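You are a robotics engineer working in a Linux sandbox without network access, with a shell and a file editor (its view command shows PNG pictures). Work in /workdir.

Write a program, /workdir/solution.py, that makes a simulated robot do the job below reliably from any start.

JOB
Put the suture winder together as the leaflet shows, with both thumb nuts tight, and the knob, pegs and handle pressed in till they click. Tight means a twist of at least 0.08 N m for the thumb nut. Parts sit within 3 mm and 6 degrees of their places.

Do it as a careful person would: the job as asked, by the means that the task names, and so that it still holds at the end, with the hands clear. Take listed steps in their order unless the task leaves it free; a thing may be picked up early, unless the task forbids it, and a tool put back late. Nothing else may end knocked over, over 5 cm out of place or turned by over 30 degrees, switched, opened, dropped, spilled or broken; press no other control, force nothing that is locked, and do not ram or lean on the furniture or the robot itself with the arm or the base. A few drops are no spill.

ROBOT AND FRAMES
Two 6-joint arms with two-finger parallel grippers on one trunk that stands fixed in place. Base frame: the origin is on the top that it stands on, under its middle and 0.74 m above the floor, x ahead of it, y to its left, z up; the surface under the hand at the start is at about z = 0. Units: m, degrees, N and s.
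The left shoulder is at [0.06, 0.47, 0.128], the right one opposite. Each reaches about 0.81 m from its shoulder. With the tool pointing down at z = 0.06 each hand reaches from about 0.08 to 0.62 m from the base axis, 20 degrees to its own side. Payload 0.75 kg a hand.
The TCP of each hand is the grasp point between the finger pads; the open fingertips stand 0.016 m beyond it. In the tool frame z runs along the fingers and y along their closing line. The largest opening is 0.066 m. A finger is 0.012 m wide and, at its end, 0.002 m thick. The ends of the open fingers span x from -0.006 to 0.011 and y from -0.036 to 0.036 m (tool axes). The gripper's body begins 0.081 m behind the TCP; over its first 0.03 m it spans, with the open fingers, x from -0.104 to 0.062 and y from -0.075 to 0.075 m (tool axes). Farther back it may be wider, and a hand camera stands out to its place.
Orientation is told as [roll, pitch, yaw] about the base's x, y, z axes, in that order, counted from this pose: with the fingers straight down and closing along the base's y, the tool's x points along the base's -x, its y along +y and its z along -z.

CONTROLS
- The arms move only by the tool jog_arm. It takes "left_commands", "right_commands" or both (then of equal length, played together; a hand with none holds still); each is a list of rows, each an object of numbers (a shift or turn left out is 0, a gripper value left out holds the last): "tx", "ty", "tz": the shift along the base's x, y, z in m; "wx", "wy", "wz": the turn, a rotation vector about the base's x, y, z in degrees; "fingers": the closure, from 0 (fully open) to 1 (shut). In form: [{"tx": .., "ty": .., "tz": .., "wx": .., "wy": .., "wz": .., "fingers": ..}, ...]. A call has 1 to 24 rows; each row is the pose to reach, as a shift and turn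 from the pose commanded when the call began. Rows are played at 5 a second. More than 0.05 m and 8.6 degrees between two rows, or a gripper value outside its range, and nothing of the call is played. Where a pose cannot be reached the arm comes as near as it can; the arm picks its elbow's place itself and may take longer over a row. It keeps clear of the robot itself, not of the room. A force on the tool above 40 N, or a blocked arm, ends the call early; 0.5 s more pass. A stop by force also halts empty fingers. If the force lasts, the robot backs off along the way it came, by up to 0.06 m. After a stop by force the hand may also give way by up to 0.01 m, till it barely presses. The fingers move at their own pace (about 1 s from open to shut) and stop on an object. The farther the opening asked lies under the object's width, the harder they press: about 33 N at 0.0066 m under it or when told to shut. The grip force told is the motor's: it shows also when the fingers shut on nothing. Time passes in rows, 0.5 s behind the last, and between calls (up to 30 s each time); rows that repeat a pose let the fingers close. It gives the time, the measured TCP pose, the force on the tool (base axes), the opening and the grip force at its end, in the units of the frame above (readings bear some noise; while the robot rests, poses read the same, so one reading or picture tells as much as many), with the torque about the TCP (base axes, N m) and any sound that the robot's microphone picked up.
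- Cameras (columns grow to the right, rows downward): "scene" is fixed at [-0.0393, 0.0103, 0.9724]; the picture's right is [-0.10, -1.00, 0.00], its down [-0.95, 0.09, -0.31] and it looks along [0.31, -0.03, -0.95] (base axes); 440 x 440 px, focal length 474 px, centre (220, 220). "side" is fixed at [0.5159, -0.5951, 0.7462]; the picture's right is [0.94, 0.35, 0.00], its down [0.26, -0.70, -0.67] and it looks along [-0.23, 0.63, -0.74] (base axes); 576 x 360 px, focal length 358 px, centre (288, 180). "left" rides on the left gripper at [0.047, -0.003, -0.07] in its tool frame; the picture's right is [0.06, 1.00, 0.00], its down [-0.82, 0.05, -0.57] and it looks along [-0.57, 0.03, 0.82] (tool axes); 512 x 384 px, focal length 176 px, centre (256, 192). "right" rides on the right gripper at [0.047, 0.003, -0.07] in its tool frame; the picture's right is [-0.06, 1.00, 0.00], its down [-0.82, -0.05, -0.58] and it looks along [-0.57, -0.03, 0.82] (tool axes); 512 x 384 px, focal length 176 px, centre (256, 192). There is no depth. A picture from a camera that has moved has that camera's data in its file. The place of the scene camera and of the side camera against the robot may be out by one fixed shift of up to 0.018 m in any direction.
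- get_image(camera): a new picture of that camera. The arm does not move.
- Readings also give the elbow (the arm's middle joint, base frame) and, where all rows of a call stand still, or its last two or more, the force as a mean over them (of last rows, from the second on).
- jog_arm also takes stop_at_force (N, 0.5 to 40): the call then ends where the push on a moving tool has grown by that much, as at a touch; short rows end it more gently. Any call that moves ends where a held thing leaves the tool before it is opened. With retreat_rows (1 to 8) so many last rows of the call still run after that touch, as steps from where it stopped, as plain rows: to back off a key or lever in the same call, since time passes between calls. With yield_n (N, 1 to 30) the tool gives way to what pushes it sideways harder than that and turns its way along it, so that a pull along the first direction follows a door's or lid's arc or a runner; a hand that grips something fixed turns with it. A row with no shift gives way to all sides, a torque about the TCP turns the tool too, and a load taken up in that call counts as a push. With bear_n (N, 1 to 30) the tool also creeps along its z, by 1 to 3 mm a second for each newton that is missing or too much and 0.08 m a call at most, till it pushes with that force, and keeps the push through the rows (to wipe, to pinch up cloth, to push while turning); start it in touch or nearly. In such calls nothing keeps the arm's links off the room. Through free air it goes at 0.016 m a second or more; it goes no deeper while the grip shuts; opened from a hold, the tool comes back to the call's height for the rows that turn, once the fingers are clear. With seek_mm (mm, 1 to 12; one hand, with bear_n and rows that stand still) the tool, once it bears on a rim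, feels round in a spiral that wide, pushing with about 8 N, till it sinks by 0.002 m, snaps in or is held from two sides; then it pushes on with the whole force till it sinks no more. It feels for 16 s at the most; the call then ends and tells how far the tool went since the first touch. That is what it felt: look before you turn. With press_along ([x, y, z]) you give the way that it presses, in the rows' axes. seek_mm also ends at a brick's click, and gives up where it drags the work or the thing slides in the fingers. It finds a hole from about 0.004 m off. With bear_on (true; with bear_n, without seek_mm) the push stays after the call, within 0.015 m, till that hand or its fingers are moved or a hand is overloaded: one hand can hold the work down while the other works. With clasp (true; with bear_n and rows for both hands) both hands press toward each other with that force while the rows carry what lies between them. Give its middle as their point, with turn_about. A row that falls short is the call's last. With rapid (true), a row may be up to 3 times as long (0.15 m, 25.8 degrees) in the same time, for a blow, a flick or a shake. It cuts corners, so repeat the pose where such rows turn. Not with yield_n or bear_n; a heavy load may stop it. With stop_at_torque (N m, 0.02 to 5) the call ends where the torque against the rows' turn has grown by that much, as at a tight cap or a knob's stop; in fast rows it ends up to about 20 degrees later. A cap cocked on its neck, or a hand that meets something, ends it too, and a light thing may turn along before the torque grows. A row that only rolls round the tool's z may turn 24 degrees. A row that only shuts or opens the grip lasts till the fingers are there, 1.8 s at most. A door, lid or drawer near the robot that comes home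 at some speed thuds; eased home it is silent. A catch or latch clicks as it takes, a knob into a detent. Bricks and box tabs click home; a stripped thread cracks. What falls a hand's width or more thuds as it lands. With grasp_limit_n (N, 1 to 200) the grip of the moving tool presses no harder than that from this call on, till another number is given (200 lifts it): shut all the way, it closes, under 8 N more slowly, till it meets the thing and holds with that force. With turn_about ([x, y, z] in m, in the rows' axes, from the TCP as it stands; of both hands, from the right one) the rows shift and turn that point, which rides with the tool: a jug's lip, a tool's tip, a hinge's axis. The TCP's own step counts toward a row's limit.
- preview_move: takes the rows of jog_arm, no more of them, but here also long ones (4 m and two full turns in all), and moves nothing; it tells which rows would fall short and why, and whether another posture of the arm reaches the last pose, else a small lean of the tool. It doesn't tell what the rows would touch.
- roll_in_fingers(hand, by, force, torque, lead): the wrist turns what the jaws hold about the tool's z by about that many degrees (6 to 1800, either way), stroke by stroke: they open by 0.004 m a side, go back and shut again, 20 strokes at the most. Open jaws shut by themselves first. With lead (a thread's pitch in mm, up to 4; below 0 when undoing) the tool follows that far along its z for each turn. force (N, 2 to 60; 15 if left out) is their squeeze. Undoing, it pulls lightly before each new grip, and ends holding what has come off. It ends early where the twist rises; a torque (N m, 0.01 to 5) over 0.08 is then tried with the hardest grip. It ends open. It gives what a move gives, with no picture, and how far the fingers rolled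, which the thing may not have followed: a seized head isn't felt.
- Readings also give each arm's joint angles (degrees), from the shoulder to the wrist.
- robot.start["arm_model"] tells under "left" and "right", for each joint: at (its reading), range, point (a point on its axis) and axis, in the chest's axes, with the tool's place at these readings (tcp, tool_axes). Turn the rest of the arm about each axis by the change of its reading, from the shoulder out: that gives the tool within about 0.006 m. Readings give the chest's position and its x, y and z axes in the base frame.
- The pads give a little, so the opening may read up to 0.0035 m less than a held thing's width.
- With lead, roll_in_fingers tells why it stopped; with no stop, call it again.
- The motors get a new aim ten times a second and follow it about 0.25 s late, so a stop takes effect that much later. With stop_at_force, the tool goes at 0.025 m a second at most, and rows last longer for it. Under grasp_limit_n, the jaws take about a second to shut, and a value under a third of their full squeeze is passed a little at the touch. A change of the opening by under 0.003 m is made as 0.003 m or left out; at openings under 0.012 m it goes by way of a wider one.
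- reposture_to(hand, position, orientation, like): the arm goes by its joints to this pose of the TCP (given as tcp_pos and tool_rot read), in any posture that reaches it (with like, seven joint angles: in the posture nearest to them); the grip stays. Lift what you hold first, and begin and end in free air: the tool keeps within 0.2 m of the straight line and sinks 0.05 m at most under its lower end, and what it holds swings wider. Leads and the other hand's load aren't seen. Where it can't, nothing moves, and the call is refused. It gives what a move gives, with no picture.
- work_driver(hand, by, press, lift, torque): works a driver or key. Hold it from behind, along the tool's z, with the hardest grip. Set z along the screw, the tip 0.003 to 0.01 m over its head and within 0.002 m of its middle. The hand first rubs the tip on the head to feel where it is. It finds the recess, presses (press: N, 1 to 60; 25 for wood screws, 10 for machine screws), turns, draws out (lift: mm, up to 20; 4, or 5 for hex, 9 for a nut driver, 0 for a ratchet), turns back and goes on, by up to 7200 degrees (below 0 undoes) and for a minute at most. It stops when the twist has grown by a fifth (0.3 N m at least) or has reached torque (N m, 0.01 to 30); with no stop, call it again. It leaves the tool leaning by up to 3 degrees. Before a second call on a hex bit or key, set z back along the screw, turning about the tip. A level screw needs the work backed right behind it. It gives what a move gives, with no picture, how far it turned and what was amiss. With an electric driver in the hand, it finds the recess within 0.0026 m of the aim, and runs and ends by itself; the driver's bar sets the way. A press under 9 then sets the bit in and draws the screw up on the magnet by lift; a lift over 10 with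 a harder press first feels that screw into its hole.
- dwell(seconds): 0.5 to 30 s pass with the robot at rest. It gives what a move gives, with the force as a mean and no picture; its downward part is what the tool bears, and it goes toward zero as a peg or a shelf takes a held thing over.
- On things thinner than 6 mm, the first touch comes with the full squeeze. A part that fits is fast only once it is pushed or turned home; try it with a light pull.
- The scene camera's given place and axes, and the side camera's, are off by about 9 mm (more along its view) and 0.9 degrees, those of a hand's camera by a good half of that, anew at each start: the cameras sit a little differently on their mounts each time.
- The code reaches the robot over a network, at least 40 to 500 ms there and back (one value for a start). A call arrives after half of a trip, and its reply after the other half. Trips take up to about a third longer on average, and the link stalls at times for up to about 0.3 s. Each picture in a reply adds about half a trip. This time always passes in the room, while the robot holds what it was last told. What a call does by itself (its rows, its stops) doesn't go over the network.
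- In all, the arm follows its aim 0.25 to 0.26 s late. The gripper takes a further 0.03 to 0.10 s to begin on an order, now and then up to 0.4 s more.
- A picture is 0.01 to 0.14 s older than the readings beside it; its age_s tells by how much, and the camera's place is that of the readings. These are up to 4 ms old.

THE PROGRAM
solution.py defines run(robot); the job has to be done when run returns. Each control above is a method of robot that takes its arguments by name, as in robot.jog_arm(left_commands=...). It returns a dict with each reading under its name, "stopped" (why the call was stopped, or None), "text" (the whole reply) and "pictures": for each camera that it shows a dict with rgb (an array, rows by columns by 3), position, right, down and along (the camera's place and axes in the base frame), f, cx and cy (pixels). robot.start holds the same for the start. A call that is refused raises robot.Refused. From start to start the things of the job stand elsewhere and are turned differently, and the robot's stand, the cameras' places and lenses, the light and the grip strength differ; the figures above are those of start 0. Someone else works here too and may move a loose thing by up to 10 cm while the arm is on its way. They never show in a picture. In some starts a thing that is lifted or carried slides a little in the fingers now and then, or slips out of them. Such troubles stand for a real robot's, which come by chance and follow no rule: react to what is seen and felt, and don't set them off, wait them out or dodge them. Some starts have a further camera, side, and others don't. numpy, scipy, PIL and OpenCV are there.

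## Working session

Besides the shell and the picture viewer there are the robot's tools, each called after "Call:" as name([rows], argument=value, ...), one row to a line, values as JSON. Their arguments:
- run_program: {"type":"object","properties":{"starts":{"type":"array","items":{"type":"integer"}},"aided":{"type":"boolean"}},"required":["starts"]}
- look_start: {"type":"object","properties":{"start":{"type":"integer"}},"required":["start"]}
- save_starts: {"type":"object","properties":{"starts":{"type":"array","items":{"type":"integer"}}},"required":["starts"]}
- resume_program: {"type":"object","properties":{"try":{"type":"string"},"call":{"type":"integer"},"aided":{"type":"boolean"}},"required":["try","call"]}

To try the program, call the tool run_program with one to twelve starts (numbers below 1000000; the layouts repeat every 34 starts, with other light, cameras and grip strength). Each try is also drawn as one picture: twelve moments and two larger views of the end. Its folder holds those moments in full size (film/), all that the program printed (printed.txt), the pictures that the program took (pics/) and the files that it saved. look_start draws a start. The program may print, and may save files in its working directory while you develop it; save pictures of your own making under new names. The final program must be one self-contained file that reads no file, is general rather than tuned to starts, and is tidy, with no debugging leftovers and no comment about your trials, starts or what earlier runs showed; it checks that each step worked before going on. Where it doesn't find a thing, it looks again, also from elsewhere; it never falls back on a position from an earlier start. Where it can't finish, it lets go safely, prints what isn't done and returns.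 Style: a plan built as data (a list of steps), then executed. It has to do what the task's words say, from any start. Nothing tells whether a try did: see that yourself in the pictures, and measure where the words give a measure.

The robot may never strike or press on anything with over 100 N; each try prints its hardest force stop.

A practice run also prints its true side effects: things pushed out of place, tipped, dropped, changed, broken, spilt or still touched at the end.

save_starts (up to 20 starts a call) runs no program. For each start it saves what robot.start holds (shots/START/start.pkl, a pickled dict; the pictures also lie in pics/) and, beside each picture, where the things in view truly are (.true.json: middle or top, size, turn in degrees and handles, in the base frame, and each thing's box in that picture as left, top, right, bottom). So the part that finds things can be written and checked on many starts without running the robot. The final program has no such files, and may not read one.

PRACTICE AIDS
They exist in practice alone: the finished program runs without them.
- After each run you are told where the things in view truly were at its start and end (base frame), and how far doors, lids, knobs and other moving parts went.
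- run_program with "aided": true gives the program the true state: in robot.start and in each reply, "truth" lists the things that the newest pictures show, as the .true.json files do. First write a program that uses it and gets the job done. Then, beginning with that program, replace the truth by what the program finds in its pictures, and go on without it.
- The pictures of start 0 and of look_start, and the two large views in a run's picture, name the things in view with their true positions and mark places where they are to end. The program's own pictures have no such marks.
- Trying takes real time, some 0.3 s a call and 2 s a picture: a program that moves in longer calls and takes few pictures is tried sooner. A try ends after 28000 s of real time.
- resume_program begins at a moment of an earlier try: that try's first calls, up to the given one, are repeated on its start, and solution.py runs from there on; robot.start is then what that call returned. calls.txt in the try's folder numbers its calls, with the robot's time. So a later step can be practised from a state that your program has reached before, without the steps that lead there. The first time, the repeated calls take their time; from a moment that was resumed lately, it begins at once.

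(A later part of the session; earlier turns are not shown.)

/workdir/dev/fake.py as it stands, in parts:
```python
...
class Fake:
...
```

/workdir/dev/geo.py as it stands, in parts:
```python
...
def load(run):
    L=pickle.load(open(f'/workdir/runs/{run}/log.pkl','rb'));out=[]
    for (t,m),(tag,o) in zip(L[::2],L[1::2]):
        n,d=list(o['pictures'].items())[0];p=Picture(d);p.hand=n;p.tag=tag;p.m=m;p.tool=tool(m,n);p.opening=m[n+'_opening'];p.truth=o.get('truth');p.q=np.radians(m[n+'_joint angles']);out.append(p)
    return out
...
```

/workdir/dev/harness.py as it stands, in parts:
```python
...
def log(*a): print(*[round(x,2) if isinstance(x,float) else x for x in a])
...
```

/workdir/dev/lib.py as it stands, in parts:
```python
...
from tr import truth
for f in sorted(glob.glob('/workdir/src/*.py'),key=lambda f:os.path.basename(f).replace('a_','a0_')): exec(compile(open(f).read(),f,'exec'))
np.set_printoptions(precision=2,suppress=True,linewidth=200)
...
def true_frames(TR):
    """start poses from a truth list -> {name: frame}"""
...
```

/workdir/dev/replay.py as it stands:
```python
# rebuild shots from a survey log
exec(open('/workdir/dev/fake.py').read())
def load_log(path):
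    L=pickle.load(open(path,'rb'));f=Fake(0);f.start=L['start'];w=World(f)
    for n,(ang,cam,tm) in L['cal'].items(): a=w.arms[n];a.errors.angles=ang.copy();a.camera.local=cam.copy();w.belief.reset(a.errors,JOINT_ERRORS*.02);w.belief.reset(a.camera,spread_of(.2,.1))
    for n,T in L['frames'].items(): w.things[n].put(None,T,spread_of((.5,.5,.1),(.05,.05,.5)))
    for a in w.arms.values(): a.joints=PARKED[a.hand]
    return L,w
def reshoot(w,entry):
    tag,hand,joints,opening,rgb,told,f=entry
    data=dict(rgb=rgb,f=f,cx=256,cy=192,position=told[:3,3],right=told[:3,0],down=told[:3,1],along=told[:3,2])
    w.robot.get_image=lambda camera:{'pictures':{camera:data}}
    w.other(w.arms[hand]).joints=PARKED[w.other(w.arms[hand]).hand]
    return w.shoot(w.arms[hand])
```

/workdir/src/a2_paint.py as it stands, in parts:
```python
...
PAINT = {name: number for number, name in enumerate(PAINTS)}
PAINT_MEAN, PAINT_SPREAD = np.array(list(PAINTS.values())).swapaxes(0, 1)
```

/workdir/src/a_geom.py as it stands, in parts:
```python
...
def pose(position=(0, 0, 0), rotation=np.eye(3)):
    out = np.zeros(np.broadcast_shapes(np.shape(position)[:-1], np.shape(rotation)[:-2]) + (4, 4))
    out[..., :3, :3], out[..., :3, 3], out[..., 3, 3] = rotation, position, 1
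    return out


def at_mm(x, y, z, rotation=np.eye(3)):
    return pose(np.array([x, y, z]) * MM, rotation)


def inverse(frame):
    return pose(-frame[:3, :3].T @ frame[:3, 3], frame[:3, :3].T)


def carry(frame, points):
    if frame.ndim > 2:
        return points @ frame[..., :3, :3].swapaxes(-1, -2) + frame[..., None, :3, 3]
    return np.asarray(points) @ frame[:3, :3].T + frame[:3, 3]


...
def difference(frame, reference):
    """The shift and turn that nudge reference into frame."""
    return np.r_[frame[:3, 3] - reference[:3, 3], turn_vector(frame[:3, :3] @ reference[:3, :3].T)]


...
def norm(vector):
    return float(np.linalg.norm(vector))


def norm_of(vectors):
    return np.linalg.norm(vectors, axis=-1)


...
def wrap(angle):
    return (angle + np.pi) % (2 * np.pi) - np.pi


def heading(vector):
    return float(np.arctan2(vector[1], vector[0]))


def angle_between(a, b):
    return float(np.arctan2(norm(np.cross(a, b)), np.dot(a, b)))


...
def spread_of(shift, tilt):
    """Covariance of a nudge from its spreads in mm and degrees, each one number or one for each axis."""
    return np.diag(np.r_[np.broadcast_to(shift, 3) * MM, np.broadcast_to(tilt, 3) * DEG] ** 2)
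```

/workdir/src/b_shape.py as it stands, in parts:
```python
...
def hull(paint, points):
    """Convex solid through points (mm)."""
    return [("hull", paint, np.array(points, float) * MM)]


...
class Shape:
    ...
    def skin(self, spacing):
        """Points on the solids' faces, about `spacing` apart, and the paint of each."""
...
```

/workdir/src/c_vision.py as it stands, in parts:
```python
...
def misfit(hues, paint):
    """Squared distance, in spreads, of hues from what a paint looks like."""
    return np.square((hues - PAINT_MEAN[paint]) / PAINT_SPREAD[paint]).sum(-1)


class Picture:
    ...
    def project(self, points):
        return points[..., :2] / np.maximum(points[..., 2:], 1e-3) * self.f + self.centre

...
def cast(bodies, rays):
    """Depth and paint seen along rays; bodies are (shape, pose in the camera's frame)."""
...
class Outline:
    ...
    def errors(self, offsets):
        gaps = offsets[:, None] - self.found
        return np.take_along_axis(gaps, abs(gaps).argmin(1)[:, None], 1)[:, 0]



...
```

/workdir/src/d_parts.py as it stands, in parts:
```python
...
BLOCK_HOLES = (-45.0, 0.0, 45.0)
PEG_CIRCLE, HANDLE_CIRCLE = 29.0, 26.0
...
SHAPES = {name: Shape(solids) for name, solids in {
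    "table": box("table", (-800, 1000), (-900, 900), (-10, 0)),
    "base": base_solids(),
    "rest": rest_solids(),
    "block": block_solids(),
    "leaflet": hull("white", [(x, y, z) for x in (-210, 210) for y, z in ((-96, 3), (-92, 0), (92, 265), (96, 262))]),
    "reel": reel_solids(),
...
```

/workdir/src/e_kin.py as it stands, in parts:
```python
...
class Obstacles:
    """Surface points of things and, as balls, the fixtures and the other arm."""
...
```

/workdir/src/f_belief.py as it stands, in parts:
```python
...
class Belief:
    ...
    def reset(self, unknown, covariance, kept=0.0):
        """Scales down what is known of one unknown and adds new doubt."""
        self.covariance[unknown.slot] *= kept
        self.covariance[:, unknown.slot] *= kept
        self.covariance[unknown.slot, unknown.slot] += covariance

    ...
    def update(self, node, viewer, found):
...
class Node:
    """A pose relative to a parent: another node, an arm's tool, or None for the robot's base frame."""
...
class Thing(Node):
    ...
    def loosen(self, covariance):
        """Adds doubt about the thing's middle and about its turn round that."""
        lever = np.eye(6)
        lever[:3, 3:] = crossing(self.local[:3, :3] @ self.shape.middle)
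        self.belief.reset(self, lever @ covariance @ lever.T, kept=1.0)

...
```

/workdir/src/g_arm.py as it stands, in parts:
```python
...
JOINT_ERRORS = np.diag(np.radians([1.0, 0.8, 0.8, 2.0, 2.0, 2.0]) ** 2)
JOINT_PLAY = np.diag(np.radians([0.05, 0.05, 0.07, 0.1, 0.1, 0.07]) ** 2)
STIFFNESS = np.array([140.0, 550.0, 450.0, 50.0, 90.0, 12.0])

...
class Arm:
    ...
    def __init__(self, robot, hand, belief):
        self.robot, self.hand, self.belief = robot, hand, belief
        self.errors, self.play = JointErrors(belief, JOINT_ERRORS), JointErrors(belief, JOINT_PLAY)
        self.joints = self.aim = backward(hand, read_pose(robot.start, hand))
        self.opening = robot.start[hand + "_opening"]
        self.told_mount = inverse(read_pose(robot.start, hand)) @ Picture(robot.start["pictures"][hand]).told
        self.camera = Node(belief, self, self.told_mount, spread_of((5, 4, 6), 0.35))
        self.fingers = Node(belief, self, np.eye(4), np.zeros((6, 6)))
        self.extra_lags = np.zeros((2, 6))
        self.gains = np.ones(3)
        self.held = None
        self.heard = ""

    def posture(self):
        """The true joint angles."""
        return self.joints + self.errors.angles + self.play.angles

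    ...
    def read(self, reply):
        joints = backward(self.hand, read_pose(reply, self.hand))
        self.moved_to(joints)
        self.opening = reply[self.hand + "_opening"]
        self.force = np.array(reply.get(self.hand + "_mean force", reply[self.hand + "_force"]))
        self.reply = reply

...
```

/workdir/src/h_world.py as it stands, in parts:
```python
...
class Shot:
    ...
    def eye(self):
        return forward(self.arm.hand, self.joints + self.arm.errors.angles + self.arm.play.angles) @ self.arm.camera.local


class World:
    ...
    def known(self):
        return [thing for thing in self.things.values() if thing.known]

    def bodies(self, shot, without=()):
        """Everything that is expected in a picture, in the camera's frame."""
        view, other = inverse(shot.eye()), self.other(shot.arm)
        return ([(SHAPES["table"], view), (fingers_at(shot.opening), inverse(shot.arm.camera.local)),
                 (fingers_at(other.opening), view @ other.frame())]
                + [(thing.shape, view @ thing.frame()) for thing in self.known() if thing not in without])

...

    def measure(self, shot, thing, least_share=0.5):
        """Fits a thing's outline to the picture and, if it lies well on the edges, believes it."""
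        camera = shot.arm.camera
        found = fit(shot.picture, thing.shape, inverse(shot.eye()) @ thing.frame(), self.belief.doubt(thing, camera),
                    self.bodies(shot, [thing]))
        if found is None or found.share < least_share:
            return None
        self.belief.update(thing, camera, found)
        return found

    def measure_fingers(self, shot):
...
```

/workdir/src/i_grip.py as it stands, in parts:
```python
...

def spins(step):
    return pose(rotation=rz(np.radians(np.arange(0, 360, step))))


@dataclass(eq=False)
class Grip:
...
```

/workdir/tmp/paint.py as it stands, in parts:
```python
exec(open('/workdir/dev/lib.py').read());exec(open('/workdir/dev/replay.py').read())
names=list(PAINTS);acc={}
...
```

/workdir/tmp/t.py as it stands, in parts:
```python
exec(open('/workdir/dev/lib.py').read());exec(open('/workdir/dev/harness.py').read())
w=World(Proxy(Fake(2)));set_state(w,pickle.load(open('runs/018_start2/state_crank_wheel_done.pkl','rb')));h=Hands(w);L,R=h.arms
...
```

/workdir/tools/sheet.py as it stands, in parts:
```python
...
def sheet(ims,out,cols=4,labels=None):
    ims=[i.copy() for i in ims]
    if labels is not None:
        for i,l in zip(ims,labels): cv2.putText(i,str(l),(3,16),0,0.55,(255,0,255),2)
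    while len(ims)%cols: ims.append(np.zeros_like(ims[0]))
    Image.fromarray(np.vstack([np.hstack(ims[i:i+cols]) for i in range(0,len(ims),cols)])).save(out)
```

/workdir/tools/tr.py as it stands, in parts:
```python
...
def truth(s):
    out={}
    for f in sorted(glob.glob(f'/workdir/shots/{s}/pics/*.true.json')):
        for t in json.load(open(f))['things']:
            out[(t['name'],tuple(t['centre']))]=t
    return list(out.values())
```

Call:
resume_program(try="012_start2", call=31, aided=true)

```text
start 2: the program crashed; ended at 91 s after 7 calls; force stops 0; side effects: none; picture: runs/019_start2/film.png
truly, at the start (base frame, m): winder base middle [0.314, -0.003, 0.04], turned -86.0 degrees; yellow line reel middle [0.328, 0.254, 0.055], turned -48.0 degrees; reel axle middle [0.237, 0.275, 0.022], turned -168.0 degrees; guide roller middle [0.155, 0.317, 0.01], turned 47.0 degrees; winding wheel middle [0.374, -0.419, 0.014], turned -110.0 degrees; crank wheel middle [0.063, -0.12, 0.014], turned -155.0 degrees; axle knob middle [0.242, 0.201, 0.022], turned -177.0 degrees; thumb nut middle [0.129, -0.252, 0.006], turned 11.0 degrees; thumb nut middle [0.581, -0.297, 0.006], turned -111.0 degrees; winding peg middle [0.41, -0.215, 0.038], turned -92.0 degrees; winding peg middle [0.408, -0.26, 0.038], turned -92.0 degrees; crank handle middle [0.218, -0.219, 0.008], turned -113.0 degrees; spool rest middle [0.288, 0.252, 0.017], turned -87.0 degrees; leaflet middle [0.532, 0.105, 0.133], turned -91.0 degrees; peg block middle [0.408, -0.26, 0.009], turned -92.0 degrees
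truly, at the end (base frame, m): winder base middle [0.314, -0.003, 0.04], turned -86.0 degrees; yellow line reel middle [0.328, 0.254, 0.055], turned -48.0 degrees; reel axle middle [0.237, 0.275, 0.022], turned -168.0 degrees; guide roller middle [0.155, 0.317, 0.01], turned 47.0 degrees; winding wheel middle [0.38, -0.416, 0.014], turned -103.0 degrees; crank wheel middle [0.063, -0.12, 0.014], turned -155.0 degrees; axle knob middle [0.242, 0.201, 0.022], turned -177.0 degrees; thumb nut middle [0.129, -0.252, 0.006], turned 11.0 degrees; thumb nut middle [0.581, -0.297, 0.006], turned -111.0 degrees; winding peg middle [0.41, -0.215, 0.038], turned -92.0 degrees; winding peg middle [0.408, -0.26, 0.038], turned -92.0 degrees; crank handle middle [0.218, -0.219, 0.008], turned -113.0 degrees; peg block middle [0.408, -0.26, 0.009], turned -92.0 degrees; spool rest middle [0.288, 0.252, 0.017], turned -87.0 degrees
== winding wheel
fetch winding wheel -2.27 
take winding wheel 0.95 miss [-0.04  0.04  1.31  0.15 -0.24  0.11]
take winding wheel 0.8 miss [ 1.29  0.09  0.26  0.08 -0.15 -0.21]
closed 25.0 24.7 [ 0.91 -0.2  -0.89  0.03  0.06 -0.22]
Traceback (most recent call last):
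  File "solution.py", line 13, in run
    t.loosen(spread_of((2,2,.1),(.1,.1,2)));s=h.fetch(t,h.home_site(t));h.line_up(t,s);a=s.arm;wd=s.grip.width
                                              ~~~~~~~^^^^^^^^^^^^^^^^^^
  File "/workdir/src/j_skill.py", line 174, in fetch
    self.take(thing, first)
    ~~~~~~~~~^^^^^^^^^^^^^^
  File "/workdir/src/j_skill.py", line 91, in take
    arm.slide(shifted(arm.frame(), [0, 0, 0.035]), 0.008)
    ~~~~~~~~~^^^^^^^^^^^^^^^^^^^^^^^^^^^^^^^^^^^^^^^^^^^^
  File "/workdir/src/g_arm.py", line 156, in slide
    self.follow(self.line(goal), pace, **options)
    ~~~~~~~~~~~^^^^^^^^^^^^^^^^^^^^^^^^^^^^^^^^^^
  File "<string>", line 73, in follow_logged
  File "/workdir/src/g_arm.py", line 138, in follow
    raise Stopped(f"the {self.hand} arm was stopped: {self.reply['stopped']}")
<run_path>.Stopped: the right arm was stopped: stopped in row 8 (right hand): the held thing left the tool; the commanded pose is now the measured one
```

```bash
cd /workdir; cut -c1-200 runs/019_start2/printed.txt | grep -v "^take\|^closed" | sed 's/np.float64//g' | head -70
```

```text
== winding wheel
fetch winding wheel -2.27 
Traceback (most recent call last):
  File "solution.py", line 13, in run
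    t.loosen(spread_of((2,2,.1),(.1,.1,2)));s=h.fetch(t,h.home_site(t));h.line_up(t,s);a=s.arm;wd=s.grip.width
                                              ~~~~~~~^^^^^^^^^^^^^^^^^^
  File "/workdir/src/j_skill.py", line 174, in fetch
    self.take(thing, first)
    ~~~~~~~~~^^^^^^^^^^^^^^
  File "/workdir/src/j_skill.py", line 91, in take
    arm.slide(shifted(arm.frame(), [0, 0, 0.035]), 0.008)
    ~~~~~~~~~^^^^^^^^^^^^^^^^^^^^^^^^^^^^^^^^^^^^^^^^^^^^
  File "/workdir/src/g_arm.py", line 156, in slide
    self.follow(self.line(goal), pace, **options)
    ~~~~~~~~~~~^^^^^^^^^^^^^^^^^^^^^^^^^^^^^^^^^^
  File "<string>", line 73, in follow_logged
  File "/workdir/src/g_arm.py", line 138, in follow
    raise Stopped(f"the {self.hand} arm was stopped: {self.reply['stopped']}")
<run_path>.Stopped: the right arm was stopped: stopped in row 8 (right hand): the held thing left the tool; the commanded pose is now the measured one
```

```bash
cd /workdir; cat runs/011_start2/solution.py | head -40; cat tools/sheet.py; python3 - <<'E'
import pickle,glob
for p in sorted(glob.glob('runs/011_*/log.pkl')):
    L=pickle.load(open(p,'rb'));k=[k for k in L if k not in('start','cal','frames')];print(p,k,[(e[0],e[1][0]) for e in L[k[0]]][:60] if 'start2/' in p else len(L[k[0]]))
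E
```

```text
exec(open('/workdir/dev/lib.py').read())
def run(robot):
    s=int(os.getcwd().split('start')[-1])%34
    w=World(robot);LOG=[];TF=true_frames(truth(s))
    def pic(a,tag):
        sh=w.shoot(a);LOG.append((tag,a.hand,sh.joints,sh.opening,sh.picture.rgb.astype(np.uint8),sh.picture.told,sh.picture.f));return sh
    for a in w.arms.values():
        a.take_aim(np.r_[a.joints[0],PARKED[a.hand][1:5],a.joints[5]])
    for a in w.arms.values(): w.park(a)
    for a in w.arms.values():
        sg=SIDES[a.hand]
        for x,y,f in ((.52,.27,0),(.30,.27,0),(.08,.25,0),(.15,.02,-90),(.42,.02,-90)):
            q=w.viewpoint(a,np.array([x,y*sg,0]),.42,f*sg*DEG)
            if q is None: print('none',a.hand,x,y);continue
            w.travel(a,q);pic(a,'survey')
        w.park(a)
    for n,T in TF.items(): w.things[n].put(None,T,spread_of((.5,.5,.1),(.05,.05,.5)))
    for a in w.arms.values():
        sg=SIDES[a.hand];e=[]
        for k,(f,lean) in enumerate(((-90,0),(0,30),(170,15),(60,30))):
            q=w.viewpoint(a,w.things['base'].middle(),.25,f*sg*DEG,lean*DEG)
            if q is None: print('none',a.hand,f);continue
            w.travel(a,q);sh=pic(a,'base');ok=w.measure_fingers(sh);r=w.measure(sh,w.things['base']);e.append((int(ok),r and round(r.share,2)))
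        for n,t in w.things.items():
            if n in('base','leaflet','rest','second peg') or t.middle()[1]*sg<0: continue
            q=w.viewpoint(a,t.middle(),.14,None,15*DEG)
            if q is None: print('none',n);continue
            w.travel(a,q);sh=pic(a,n);r=w.measure(sh,t);e.append((n[:7],r and round(r.share,2)))
        print(a.hand,e,a.errors.angles/DEG)
        w.park(a)
    pickle.dump(dict(log=LOG,frames={n:t.frame() for n,t in w.things.items() if t.known},cal={n:(a.errors.angles,a.camera.local,a.told_mount) for n,a in w.arms.items()},start=robot.start),open('log.pkl','wb'))
import pickle,numpy as np,cv2,sys
from PIL import Image
def sheet(ims,out,cols=4,labels=None):
    ims=[i.copy() for i in ims]
    if labels is not None:
        for i,l in zip(ims,labels): cv2.putText(i,str(l),(3,16),0,0.55,(255,0,255),2)
    while len(ims)%cols: ims.append(np.zeros_like(ims[0]))
    Image.fromarray(np.vstack([np.hstack(ims[i:i+cols]) for i in range(0,len(ims),cols)])).save(out)
runs/011_start12/log.pkl ['log'] 29
runs/011_start2/log.pkl ['log'] [('survey', 'l'), ('survey', 'l'), ('survey', 'l'), ('survey', 'l'), ('survey', 'l'), ('survey', 'r'), ('survey', 'r'), ('survey', 'r'), ('survey', 'r'), ('survey', 'r'), ('base', 'l'), ('base', 'l'), ('base', 'l'), ('base', 'l'), ('reel', 'l'), ('axle', 'l'), ('knob', 'l'), ('roller', 'l'), ('base', 'r'), ('base', 'r'), ('base', 'r'), ('base', 'r'), ('block', 'r'), ('winding wheel', 'r'), ('crank wheel', 'r'), ('first nut', 'r'), ('second nut', 'r'), ('handle', 'r'), ('first peg', 'r')]
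runs/011_start26/log.pkl ['log'] 29
runs/011_start5/log.pkl ['log'] 29
```

```bash
cd /workdir; python3 - <<'E'
import sys,pickle,cv2
sys.path.insert(0,'tools');from sheet import sheet
ims=[]
for s in (2,12):
    L=pickle.load(open(f'runs/011_start{s}/log.pkl','rb'))['log']
    ims+=[cv2.resize(e[4],(340,255),interpolation=cv2.INTER_AREA) for e in L if e[0]=='survey']
sheet(ims,'tmp/a.png',5)
E
```

```text
(no output)
```

View /workdir/tmp/a.png

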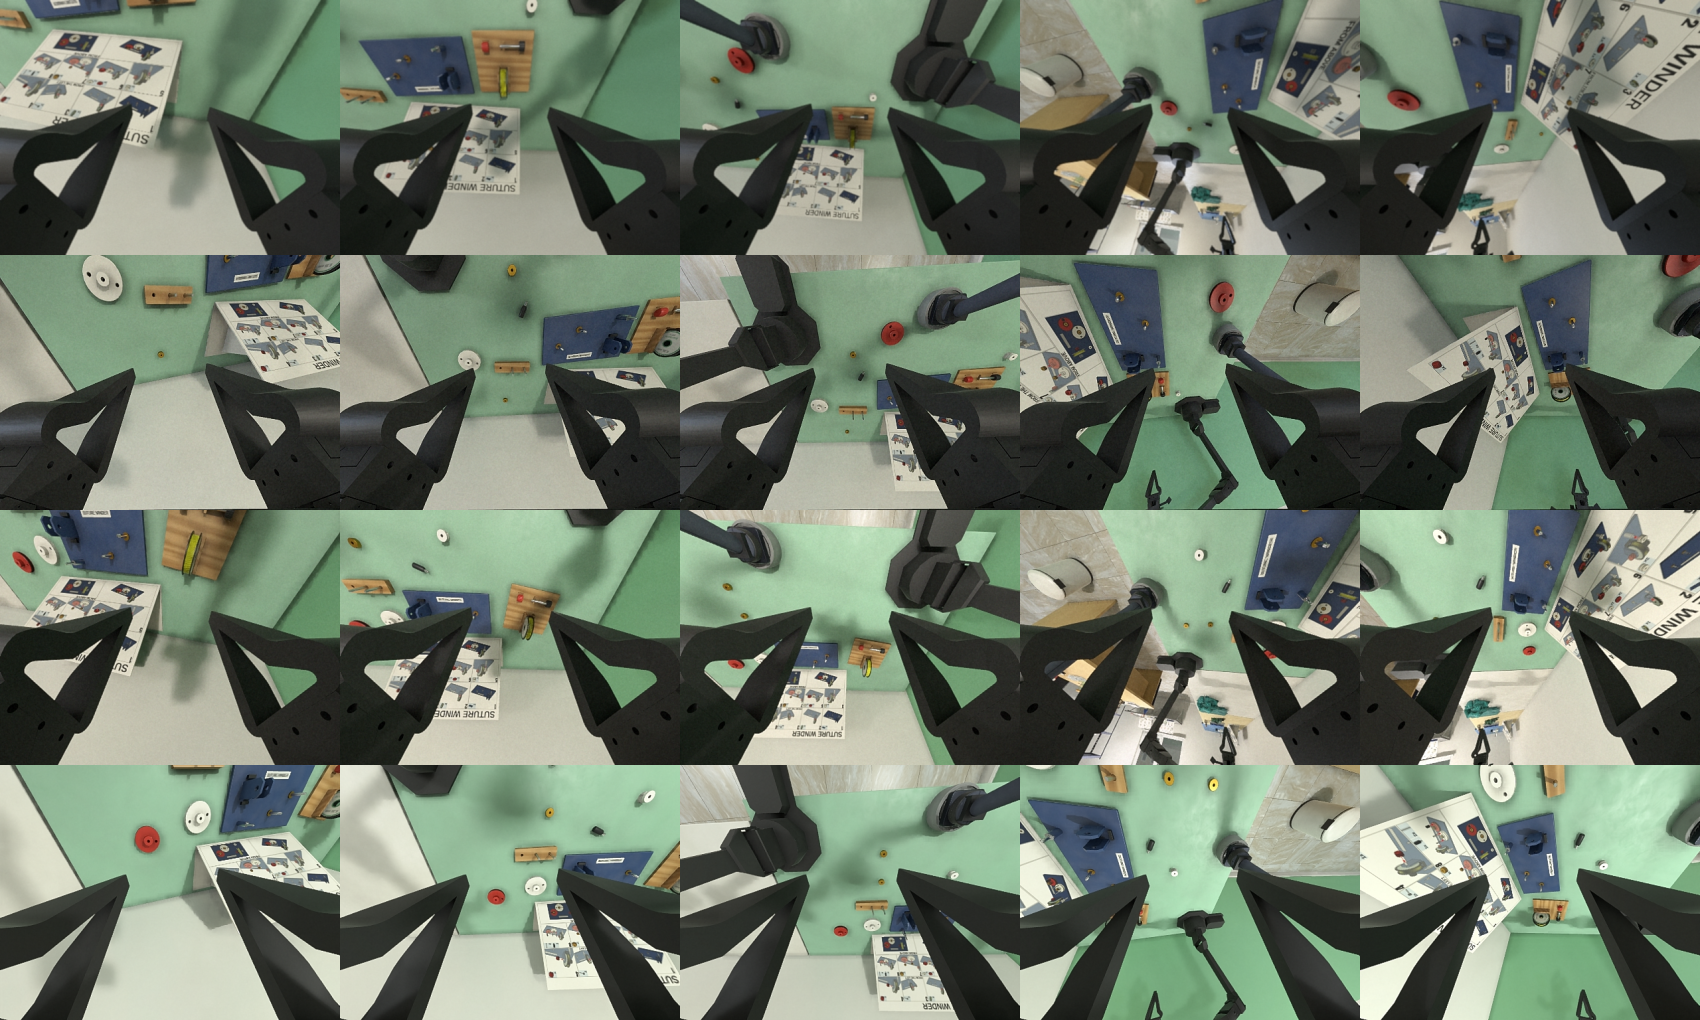

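```bash
cd /workdir; cat > src/h2_find.py <<'E'


# ---------------------------------------------------------------- finding things

def spins(step, full=360):
    return pose(rotation=rz(np.radians(np.arange(0, full, step))))


@functools.cache
def resting(kind, tilt):
    """The pose in which a thing rests with its middle over the origin and its axis tilted by so many degrees."""
    rotation = ry(tilt * DEG)
    lowest = (SHAPES[kind].skin(0.002)[0] @ rotation[2]).min() if tilt else 0
    return pose(-np.r_[(rotation @ SHAPES[kind].middle)[:2], lowest], rotation)


@dataclass
class Look:
    """A thing's most telling paint, and the tilts it can rest at with the span of turns that look different."""
    paint: str
    tilts: dict


LOOKS = {
    "base": Look("blue", {0: 360}), "leaflet": Look("paper", {0: 360}), "rest": Look("wood", {0: 360}),
    "block": Look("wood", {0: 180}), "reel": Look("black", {90: 180, 0: 1}), "axle": Look("black", {80.8: 360, 180: 1}),
    "knob": Look("red", {90: 360, 0: 1, 180: 1}), "roller": Look("white", {0: 1, 90: 180}),
    "winding wheel": Look("white", {0: 1}), "crank wheel": Look("red", {0: 1}), "nut": Look("brass", {0: 1, 90: 180}),
    "peg": Look("steel", {90: 180}), "handle": Look("black", {90: 360}),
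}
NESTS = {
    "reel": ("rest", [at_mm(-10.5, 40, 54.5, ry(90 * DEG))]),
    "axle": ("rest", [at_mm(9, -50, 21.8, ry(-90 * DEG))]),
    "knob": ("rest", [at_mm(40.2, -48.8, 21.5, ry(90 * DEG))]),
    "peg": ("block", [at_mm(x, 0, 7) for x in BLOCK_HOLES]),
}
KEY_HOLES = {"winding wheel": np.array([(-PEG_CIRCLE, 0, 13), (PEG_CIRCLE, 0, 13)]) * MM,
             "crank wheel": np.array([(HANDLE_CIRCLE, 0, 13)]) * MM}


def likeness(hues, paint):
    """How likely hues are for a paint, with room for odd ones."""
    return (1 + misfit(hues, paint) / 6) ** -4.5 / PAINT_SPREAD.prod(1)[paint]


class Scan:
    """A picture set against all that is expected in it, to find what isn't."""

    def __init__(self, shot, bodies):
        self.shot, self.picture, self.eye = shot, shot.picture, shot.eye()
        self.view, self.hues = inverse(self.eye), hue(shot.picture.smooth)
        pixels = np.mgrid[1:self.picture.size[1]:3, 1:self.picture.size[0]:3][::-1].transpose(1, 2, 0)
        self.rays = self.picture.rays(pixels)
        self.depth, self.paint = np.full(pixels.shape[:2], np.inf), np.full(pixels.shape[:2], PAINT["any"])
        self.expect(bodies)

    def expect(self, bodies):
        depth, paint = (found.reshape(self.depth.shape) for found in cast(bodies, self.rays.reshape(-1, 3)))
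        self.paint, self.depth = np.where(depth < self.depth, paint, self.paint), np.minimum(depth, self.depth)

    def evidence(self, points, paints, margin):
        """For points in the robot's axes: whether they can be seen, and how much more they look like the paints
        than like what is expected behind them, from -1 to 1."""
        seen = points @ self.view[:3, :3].T + self.view[:3, 3]
        pixels = self.picture.project(seen)
        column, row = np.moveaxis((pixels + 0.5).clip(0, self.picture.size - 1).astype(int), -1, 0)
        hues, behind = self.hues[row, column], self.paint[row // 3, column // 3]
        visible = ((seen[..., 2] > 0.02) & self.picture.inside(pixels, 1) & (behind != PAINT["mask"])
                   & (seen[..., 2] < self.depth[row // 3, column // 3] + margin))
        own, usual = likeness(hues, paints), likeness(hues, behind) + 0.3 * likeness(hues, PAINT["table"])
        usual = np.where(behind == PAINT["paper"], np.maximum(usual, own), usual)
        odd = 0.5 * likeness(hues, PAINT["any"])
        return visible, visible * (own - usual - odd) / (own + usual + odd), visible * odd / (own + usual + odd)

    def template(self, shape, frame):
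        """Points on the face that a shape shows, their paints, and points just outside its outline."""
        local = self.view @ frame
        corners = self.picture.project(carry(local, shape.skin(shape.radius / 4)[0]))
        low, high = (corner.clip(-60, self.picture.size + 60) for corner in (corners.min(0), corners.max(0)))
        step = max(np.sqrt((high - low).prod() / 300), 0.8)
        pixels = np.stack(np.meshgrid(*(np.arange(a - 2.5 * step, b + 3 * step, step) for a, b in zip(low, high))), -1)
        rays = self.picture.rays(pixels)
        depth, paint = (a.reshape(rays.shape[:2]) for a in cast([(shape, local)], rays.reshape(-1, 3)))
        depth = np.minimum(depth, 9.0)
        near, far = (cv2.erode(depth, np.ones((size, size))) for size in (3, 5))
        inside, halo = (depth < 9) & (paint != PAINT["mask"]), (far < 9) & (near == 9)
        return (carry(self.eye, rays[inside] * depth[inside, None]), paint[inside],
                carry(self.eye, rays[halo] * far[halo, None]))

    def agreement(self, template, paint, moves):
        """How well a template, moved in each of some ways, agrees with the picture, and how much of it is seen."""
        points, paints, halo = template
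        if len(points) < 6:
            return np.zeros((2, len(moves)))
        visible, within, _ = self.evidence(carry(moves, points), paints, 0.004)
        _, around, odd = self.evidence(carry(moves, halo), paint, 0.004)
        return np.array([0.6 * within.mean(1) - 0.4 * (around + odd).mean(1), visible.mean(1)])


class Finder:
    """Searches some pictures for things."""

    CELL = 0.005

    def __init__(self, world, shots, things):
        self.world, self.sought = world, things
        self.scans = [Scan(shot, world.bodies(shot, things)) for shot in shots]
        self.grid = np.mgrid[tuple(slice(*span, self.CELL) for span in Obstacles.WALLS.T)].transpose(1, 2, 0)
        self.heights = np.zeros(self.grid.shape[:2])
        self.usable = np.min([norm_of(self.grid - shoulder[:2]) for shoulder in SHOULDERS.values()], 0) < 0.75
        for x, y, radius in [(0, 0, 0.05)] + [(x, y, 0.085) for x, y, _ in SHOULDERS.values()]:
            self.usable &= norm_of(self.grid - (x, y)) > radius
        for thing in world.known():
            if thing not in things and not isinstance(thing.parent, Arm):
                self.pile(thing)

    def cells(self, points):
        return tuple(((points[..., :2] - self.grid[0, 0]) / self.CELL + 0.5).astype(int)
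                     .clip(0, np.array(self.heights.shape) - 1).T)

    def pile(self, thing):
        if thing.kind != "leaflet":
            points = thing.points()
            np.maximum.at(self.heights, self.cells(points), points[:, 2])

    def seeds(self, kind, count):
        """Spots where the pictures agree on a patch of the thing's paint and size."""
        look, shape = LOOKS[kind], SHAPES[kind]
        height = carry(resting(kind, next(iter(look.tilts))), shape.middle)[2] if kind != "base" else 0.014
        points, votes = np.dstack([self.grid, self.heights + height]), np.zeros((2, *self.heights.shape))
        for scan in self.scans:
            visible, evidence, _ = scan.evidence(points, PAINT[look.paint], 0.01)
            votes += np.array([evidence + visible, 2 * visible]) / norm_of(points - scan.eye[:3, 3]).clip(0.15)
        votes, size = self.usable * votes[0] / (votes[1] + 2), max(shape.radius / 3, 0.005) / self.CELL
        merit = cv2.GaussianBlur(votes, (0, 0), size) - 0.9 * cv2.GaussianBlur(votes, (0, 0), 2.2 * size)
        for _ in range(count):
            best = np.unravel_index(merit.argmax(), merit.shape)
            if merit[best] < 0.015:
                return
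            merit[norm_of(self.grid - self.grid[best]) < shape.radius] = 0
            yield np.r_[self.grid[best], self.heights[best]]

    def views(self, shape, frame, count):
        """The scans that show the most of a shape."""
        points = carry(frame, shape.skin(shape.radius / 2)[0])
        merits = [scan.evidence(points, 0, 0.004)[0].mean() ** 2 / norm(points.mean(0) - scan.eye[:3, 3]).__add__(0.1)
                  for scan in self.scans]
        return [self.scans[k] for k in np.argsort(merits)[::-1][:count] if merits[k] > 0.1]

    def climb(self, kind, frame, scans, reach, swing):
        """Shifts and turns a pose on the table to where it agrees best with the scans; gives its score too."""
        shape, paint = SHAPES[kind], PAINT[LOOKS[kind].paint]
        templates, middle = [scan.template(shape, frame) for scan in scans], pose(carry(frame, shape.middle))
        steps = np.array(list(itertools.product((0, -1, 1), (0, -1, 1), (0, -1, 1) if swing else (0,))))
        move, score = np.zeros(3), 0
        for scale in (0.6, 0.4, 0.25, 0.12):
            tries = move + scale * steps * [reach, reach, swing]
            moves = middle @ pose(tries * [1, 1, 0], rz(tries[:, 2])) @ inverse(middle)
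            total, seen = sum(scan.agreement(template, paint, moves) for scan, template in zip(scans, templates))
            scores = total / (0.7 * seen + 0.3 * len(scans))
            move, score, best = tries[scores.argmax()], scores.max(), moves[scores.argmax()]
        return score, best @ frame

    def candidates(self, thing, places):
        """Scored poses: the given likely places, the thing's nests and, failing these, anywhere on the table."""
        kind, shape = thing.kind, thing.shape
        host, nests = NESTS.get(kind, (None, []))
        places = list(places) + [self.world.things[host].frame() @ nest for nest in nests if self.world.things[host].known]
        found = [self.climb(kind, frame, scans, 0.003, 0) for frame in places if (scans := self.views(shape, frame, 4))]
        if max([score for score, _ in found], default=0) > 0.5:
            return found
        rough = []
        for spot in self.seeds(kind, 4):
            for order, (tilt, span) in enumerate(LOOKS[kind].tilts.items()):
                frames = pose(spot) @ spins(30, span) @ resting(kind, tilt)
                scans, swing = self.views(shape, frames[0], 4), (span > 1) * 15 * DEG
                for frame in frames if scans else []:
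                    score, frame = self.climb(kind, frame, scans[:2], shape.radius / 2.5, swing)
                    rough.append((score - 0.06 * bool(order), 0.06 * bool(order), frame, scans, swing))
        for _, handicap, frame, scans, swing in sorted(rough, key=lambda entry: -entry[0])[:5]:
            for share in (1, 0.4):
                score, frame = self.climb(kind, frame, scans, share * shape.radius / 4, share * swing)
            found.append((score - handicap, frame))
        return found

    def edge_share(self, thing, frame, scans):
        doubt = spread_of(2 + thing.shape.radius / MM / 20, 3)
        fits = [fit(scan.picture, thing.shape, scan.view @ frame, doubt, self.world.bodies(scan.shot, [thing]))
                for scan in scans]
        return np.mean([found.share if found else 0 for found in fits] or 0)

    def keyed(self, thing, frame, scans):
        """The wheel turned so that its holes lie on the dark spots."""
        frames = frame @ spins(3)
        darkness = sum(scan.evidence(carry(frames, KEY_HOLES[thing.kind]), PAINT[LOOKS[thing.kind].paint + " hole"],
                                     0.004)[1].sum(1) for scan in scans)
        return frames[sum(np.roll(darkness, k) for k in range(-2, 3)).argmax()]

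    def find(self, thing, places=()):
        """Looks for a thing and, if it is there, believes it."""
        found = sorted(self.candidates(thing, places), key=lambda entry: -entry[0])
        found = [(score, frame) for score, frame in found if score > max(0.3, found[0][0] - 0.12)]
        self.scores = [round(float(score), 2) for score, _ in found]  # dev
        if not found:
            return False
        if len(found) > 1:
            found.sort(key=lambda entry: -entry[0] - 0.5 * self.edge_share(thing, entry[1],
                                                                          self.views(thing.shape, entry[1], 2)))
        frame = found[0][1]
        scans = self.views(thing.shape, frame, 4)
        slack = 2 + thing.shape.radius / MM / 20
        thing.put(None, frame, spread_of((slack, slack, 0.3), (0.1, 0.1, 4)))
        self.refine(thing, scans)
        if thing.kind in KEY_HOLES:
            thing.put(None, self.keyed(thing, thing.frame(), scans), spread_of((1, 1, 0.3), (0.1, 0.1, 4)))
            self.refine(thing, scans[:2])
        self.pile(thing)
        for scan in self.scans:
            scan.expect([(thing.shape, scan.view @ thing.frame())])
        return True

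    def refine(self, thing, scans):
        for scan in scans:
            self.world.measure(scan.shot, thing)
E
python3 - <<'E'
p='src/h2_find.py';s=open(p).read()
s=s.replace("norm(points.mean(0) - scan.eye[:3, 3]).__add__(0.1)","(norm(points.mean(0) - scan.eye[:3, 3]) + 0.1)")
open(p,'w').write(s)
p='src/a2_paint.py';s=open(p).read()
s=s.replace('''    "red": ''','''    "paper": ((5.0, 0.0, -0.02), (0.35, 0.05, 0.06)),
    "red": ''',1)
open(p,'w').write(s)
p='src/d_parts.py';s=open(p).read()
s=s.replace('hull("white", [(x, y, z) for x in (-210','hull("paper", [(x, y, z) for x in (-210')
open(p,'w').write(s)
p='src/i_grip.py';s=open(p).read()
s=s.replace('''def spins(step):
    return pose(rotation=rz(np.radians(np.arange(0, 360, step))))


''','')
open(p,'w').write(s)
p='dev/lib.py';s=open(p).read()
s=s.replace("os.path.basename(f).replace('a_','a0_')","(lambda b:b[0]+(b[1] if b[1]!='_' else '0'))(os.path.basename(f))")
open(p,'w').write(s)
E
cat > tmp/f1.py <<'E'
exec(open('/workdir/dev/lib.py').read());exec(open('/workdir/dev/harness.py').read());exec(open('/workdir/dev/replay.py').read())
ORDER=['base','leaflet','rest','block','winding wheel','crank wheel','reel','axle','knob','roller','first nut','second nut','handle','first peg','second peg']
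def err(w,n,TF):
    t=w.things[n];best=None
    for m,T in TF.items():
        if THINGS[m]!=t.kind: continue
        d=norm(carry(T,t.shape.middle)-t.middle())/MM
        a=angle_between(T[:3,2],t.frame()[:3,2])/DEG
        if t.kind in('base','leaflet','rest','crank wheel'): a=abs(wrap(heading(T[:3,0])-heading(t.frame()[:3,0])))/DEG
        if t.kind in('block','winding wheel'): a=abs(wrap(2*(heading(T[:3,0])-heading(t.frame()[:3,0]))))/DEG/2
        if t.kind=='reel': a=min(a,180-a)
        if best is None or d<best[0]: best=(d,a)
    return '%.1f/%.0f'%best if best else '?'
for s in map(int,sys.argv[1:]):
    L=pickle.load(open(f'runs/011_start{s}/log.pkl','rb'));f=Fake(0);f.start=L['start'];w=World(f);TF=true_frames(truth(s))
    for a in w.arms.values(): a.joints=PARKED[a.hand]
    shots=[reshoot(w,e) for e in L['log'] if e[0]=='survey']
    for sh in shots: w.measure_fingers(sh)
    t0=time.time();B=w.things['base'];F=Finder(w,shots,[B]);ok=F.find(B);print(s,'base',ok,F.scores,err(w,'base',TF),'%.1fs'%(time.time()-t0))
    B.loosen(spread_of((20,20,0),(0,0,3)));print([ (r:=w.measure(sh,B,.6)) and round(r.share,2) for sh in shots],err(w,'base',TF))
    rest=[w.things[n] for n in ORDER[1:]];F=Finder(w,shots,rest)
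    for t in rest:
        t0=time.time();ok=F.find(t);print('  ',t.name,F.scores,err(w,t.name,TF) if ok else 'MISSING','%.1fs'%(time.time()-t0))
E
python3 tmp/f1.py 2 12 | sed 's/np.float64//g'
```

```text
2 base True [0.7, 0.7, 0.7, 0.68, 0.61] 43.7/5 2.3s
[(0.79), None, None, None, None, None, None, None, None, None] 53.4/2
   leaflet [0.4, 0.39, 0.39, 0.37] 567.3/5 1.3s
   rest [0.47, 0.47, 0.47, 0.46] 1069.0/158 1.0s
   block [] MISSING 0.7s
   winding wheel [0.45, 0.39, 0.35, 0.35] 52.1/29 0.4s
   crank wheel [0.36] 25.8/7 0.3s
   reel [] MISSING 0.8s
   axle [0.3] 441.3/126 0.9s
   knob [] MISSING 1.1s
   roller [0.33] 966.6/0 0.6s
   first nut [0.46, 0.41, 0.4, 0.39] 420.6/0 0.4s
   second nut [0.46] 503.4/0 0.3s
   handle [0.35, 0.35, 0.34, 0.33, 0.32] 388.6/162 0.9s
   first peg [0.32, 0.32, 0.31] 372.3/90 0.5s
   second peg [0.34, 0.34, 0.33, 0.32] 405.1/90 0.5s
12 base True [0.69, 0.69, 0.67, 0.65, 0.64] 3.4/0 1.9s
[(0.75), (0.83), None, (0.63), None, None, None, None, None, None] 1.4/1
   leaflet [0.53, 0.52, 0.45, 0.45] 769.8/163 1.1s
   rest [0.68, 0.68, 0.68, 0.67, 0.67] 15.4/1 1.2s
   block [0.75, 0.75, 0.75, 0.75, 0.74] 4.1/0 0.9s
   winding wheel [0.79] 3.3/2 0.3s
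   crank wheel [0.64] 8.0/3 0.3s
   reel [0.38, 0.36, 0.32] 544.1/55 0.8s
   axle [0.48, 0.42, 0.41, 0.4, 0.39, 0.39] 16.1/2 0.8s
   knob [0.53] 15.1/1 0.0s
   roller [0.45, 0.45, 0.44, 0.43, 0.41] 17.3/0 0.8s
   first nut [0.57, 0.51, 0.5, 0.48, 0.47] 7.7/0 0.7s
   second nut [] MISSING 0.6s
   handle [0.44, 0.41, 0.4, 0.39, 0.39] 464.4/159 0.9s
   first peg [0.43, 0.41, 0.34] 415.0/90 0.5s
   second peg [0.45, 0.4, 0.34] 420.6/90 0.6s
```

```bash
cd /workdir; python3 - <<'E'
p='src/h_world.py';s=open(p).read()
s=s.replace('''    def measure(self, shot, thing, least_share=0.5):
        """Fits a thing's outline to the picture and, if it lies well on the edges, believes it."""
        camera = shot.arm.camera
        found = fit(shot.picture, thing.shape, inverse(shot.eye()) @ thing.frame(), self.belief.doubt(thing, camera),
                    self.bodies(shot, [thing]))
        if found is None or found.share < least_share:
            return None
        self.belief.update(thing, camera, found)
''','''    def measure(self, shot, thing, least_share=0.5, guess=None):
        """Fits a thing's outline to the picture and, if it lies well on the edges, believes it."""
        camera, view = shot.arm.camera, inverse(shot.eye())
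        start, doubt = view @ thing.frame(), self.belief.doubt(thing, camera)
        if guess is not None:
            start, doubt = view @ guess, spread_of((4, 4, 10), 3)
        found = fit(shot.picture, thing.shape, start, doubt, self.bodies(shot, [thing]))
        if found is None or found.share < least_share:
            return None
        found.pull += found.information @ difference(start, view @ thing.frame())
        self.belief.update(thing, camera, found)
''')
open(p,'w').write(s)
p='src/h2_find.py';s=open(p).read()
s+='''
    def calibrate(self):
        """Learns the arms' errors and the cameras' mounts from how the base looks in each picture."""
        world, base = self.world, self.world.things["base"]
        scans, guesses = self.views(base.shape, base.frame(), len(self.scans)), []
        for scan in scans:
            frame = base.frame()
            for reach, swing in ((0.06, 10 * DEG), (0.02, 4 * DEG)):
                _, frame = self.climb("base", frame, [scan], reach, swing)
            guesses.append(scan.view @ frame)
        for first_round in (True, False):
            for arm in world.arms.values():
                arm.forget()
            base.put(None, base.frame(), spread_of((30, 30, 0.1), (0.05, 0.05, 5)))
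            for scan in self.scans:
                world.measure_fingers(scan.shot)
            found = [world.measure(scan.shot, base, 0.6, scan.shot.eye() @ guess) for scan, guess in zip(scans, guesses)]
            guesses = [one.frame if one else inverse(scan.shot.eye()) @ base.frame() for one, scan in zip(found, scans)]
            log([(s.shot.arm.hand[0], f and round(f.share, 2)) for s, f in zip(scans, found)])
        return {scan.shot.arm for scan, one in zip(scans, found) if one}
'''
open(p,'w').write(s)
p='src/g_arm.py';s=open(p).read()
s=s.replace('''        self.camera = Node(belief, self, self.told_mount, spread_of((5, 4, 6), 0.35))
''','''        self.camera = Node(belief, self, self.told_mount, MOUNT_ERRORS)
''').replace('''STIFFNESS =''','''MOUNT_ERRORS = spread_of((5, 4, 6), 0.35)
STIFFNESS =''').replace('''    def posture(self):''','''    def forget(self):
        self.belief.reset(self.errors, JOINT_ERRORS)
        self.belief.reset(self.camera, MOUNT_ERRORS)

    def posture(self):''')
open(p,'w').write(s)
p='tmp/f1.py';s=open(p).read()
s=s.replace("""B.loosen(spread_of((20,20,0),(0,0,3)));print([ (r:=w.measure(sh,B,.6)) and round(r.share,2) for sh in shots],err(w,'base',TF))""","""F.calibrate();print(err(w,'base',TF),[(a.errors.angles-L['cal'][n][0])/DEG for n,a in w.arms.items()],'%.1fs'%(time.time()-t0))""")
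open(p,'w').write(s)
E
python3 tmp/f1.py 2 12 | sed 's/np.float64//g'
```

```text
2 base True [0.7, 0.7, 0.7, 0.68, 0.61] 43.7/5 2.2s
[('r', (0.88)), ('l', (0.73)), ('l', (0.79)), ('l', (0.7)), ('r', (0.87)), ('r', (0.91)), ('l', None), ('r', (0.98))]
[('r', (0.88)), ('l', None), ('l', (0.65)), ('l', (0.69)), ('r', (0.88)), ('r', (0.9)), ('l', None), ('r', None)]
994.5/34 [array([-55.58, -51.39,  26.34,  -3.25,  34.73, -84.82]), array([109.9 , -59.56,   7.56,  -9.59,  61.44,  33.71])] 3.1s
   leaflet [0.33, 0.33, 0.32] 957.9/43 1.2s
   rest [] MISSING 1.2s
   block [] MISSING 0.7s
   winding wheel [0.31] 885.0/65 0.3s
   crank wheel [] MISSING 0.3s
   reel [] MISSING 0.9s
   axle [] MISSING 1.0s
   knob [] MISSING 1.0s
   roller [0.34] 235.0/0 0.7s
   first nut [] MISSING 0.6s
   second nut [] MISSING 0.6s
   handle [] MISSING 1.0s
   first peg [] MISSING 0.5s
   second peg [] MISSING 0.5s
12 base True [0.69, 0.69, 0.67, 0.65, 0.64] 3.4/0 2.0s
[('l', (0.84)), ('l', (0.79)), ('r', (0.7)), ('r', (0.83)), ('l', None), ('r', (0.8)), ('l', (0.95)), ('r', (0.85)), ('l', (0.64))]
[('l', (0.68)), ('l', (0.8)), ('r', (0.69)), ('r', (0.82)), ('l', None), ('r', None), ('l', None), ('r', None), ('l', None)]
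732.8/18 [array([ -83.27, -111.58,  122.56,  -45.29,  -71.48,  -70.  ]), array([ 21.3 ,   5.14, -70.35,  -8.05,  55.68,  18.78])] 2.9s
   leaflet [0.35, 0.33] 550.4/71 1.3s
   rest [] MISSING 1.0s
   block [] MISSING 0.7s
   winding wheel [0.53, 0.44] 771.4/28 0.3s
   crank wheel [] MISSING 0.2s
   reel [0.5, 0.46, 0.45] 106.1/2 0.7s
   axle [0.6, 0.59, 0.56, 0.55] 170.1/163 0.6s
   knob [] MISSING 1.1s
   roller [0.57, 0.55, 0.54, 0.53, 0.52] 339.2/0 0.6s
   first nut [] MISSING 0.6s
   second nut [] MISSING 0.6s
   handle [0.58, 0.58, 0.57, 0.56, 0.55] 430.2/123 0.7s
   first peg [0.37, 0.35, 0.33, 0.3] 804.6/90 0.5s
   second peg [0.37, 0.32, 0.31] 795.7/90 0.5s
```

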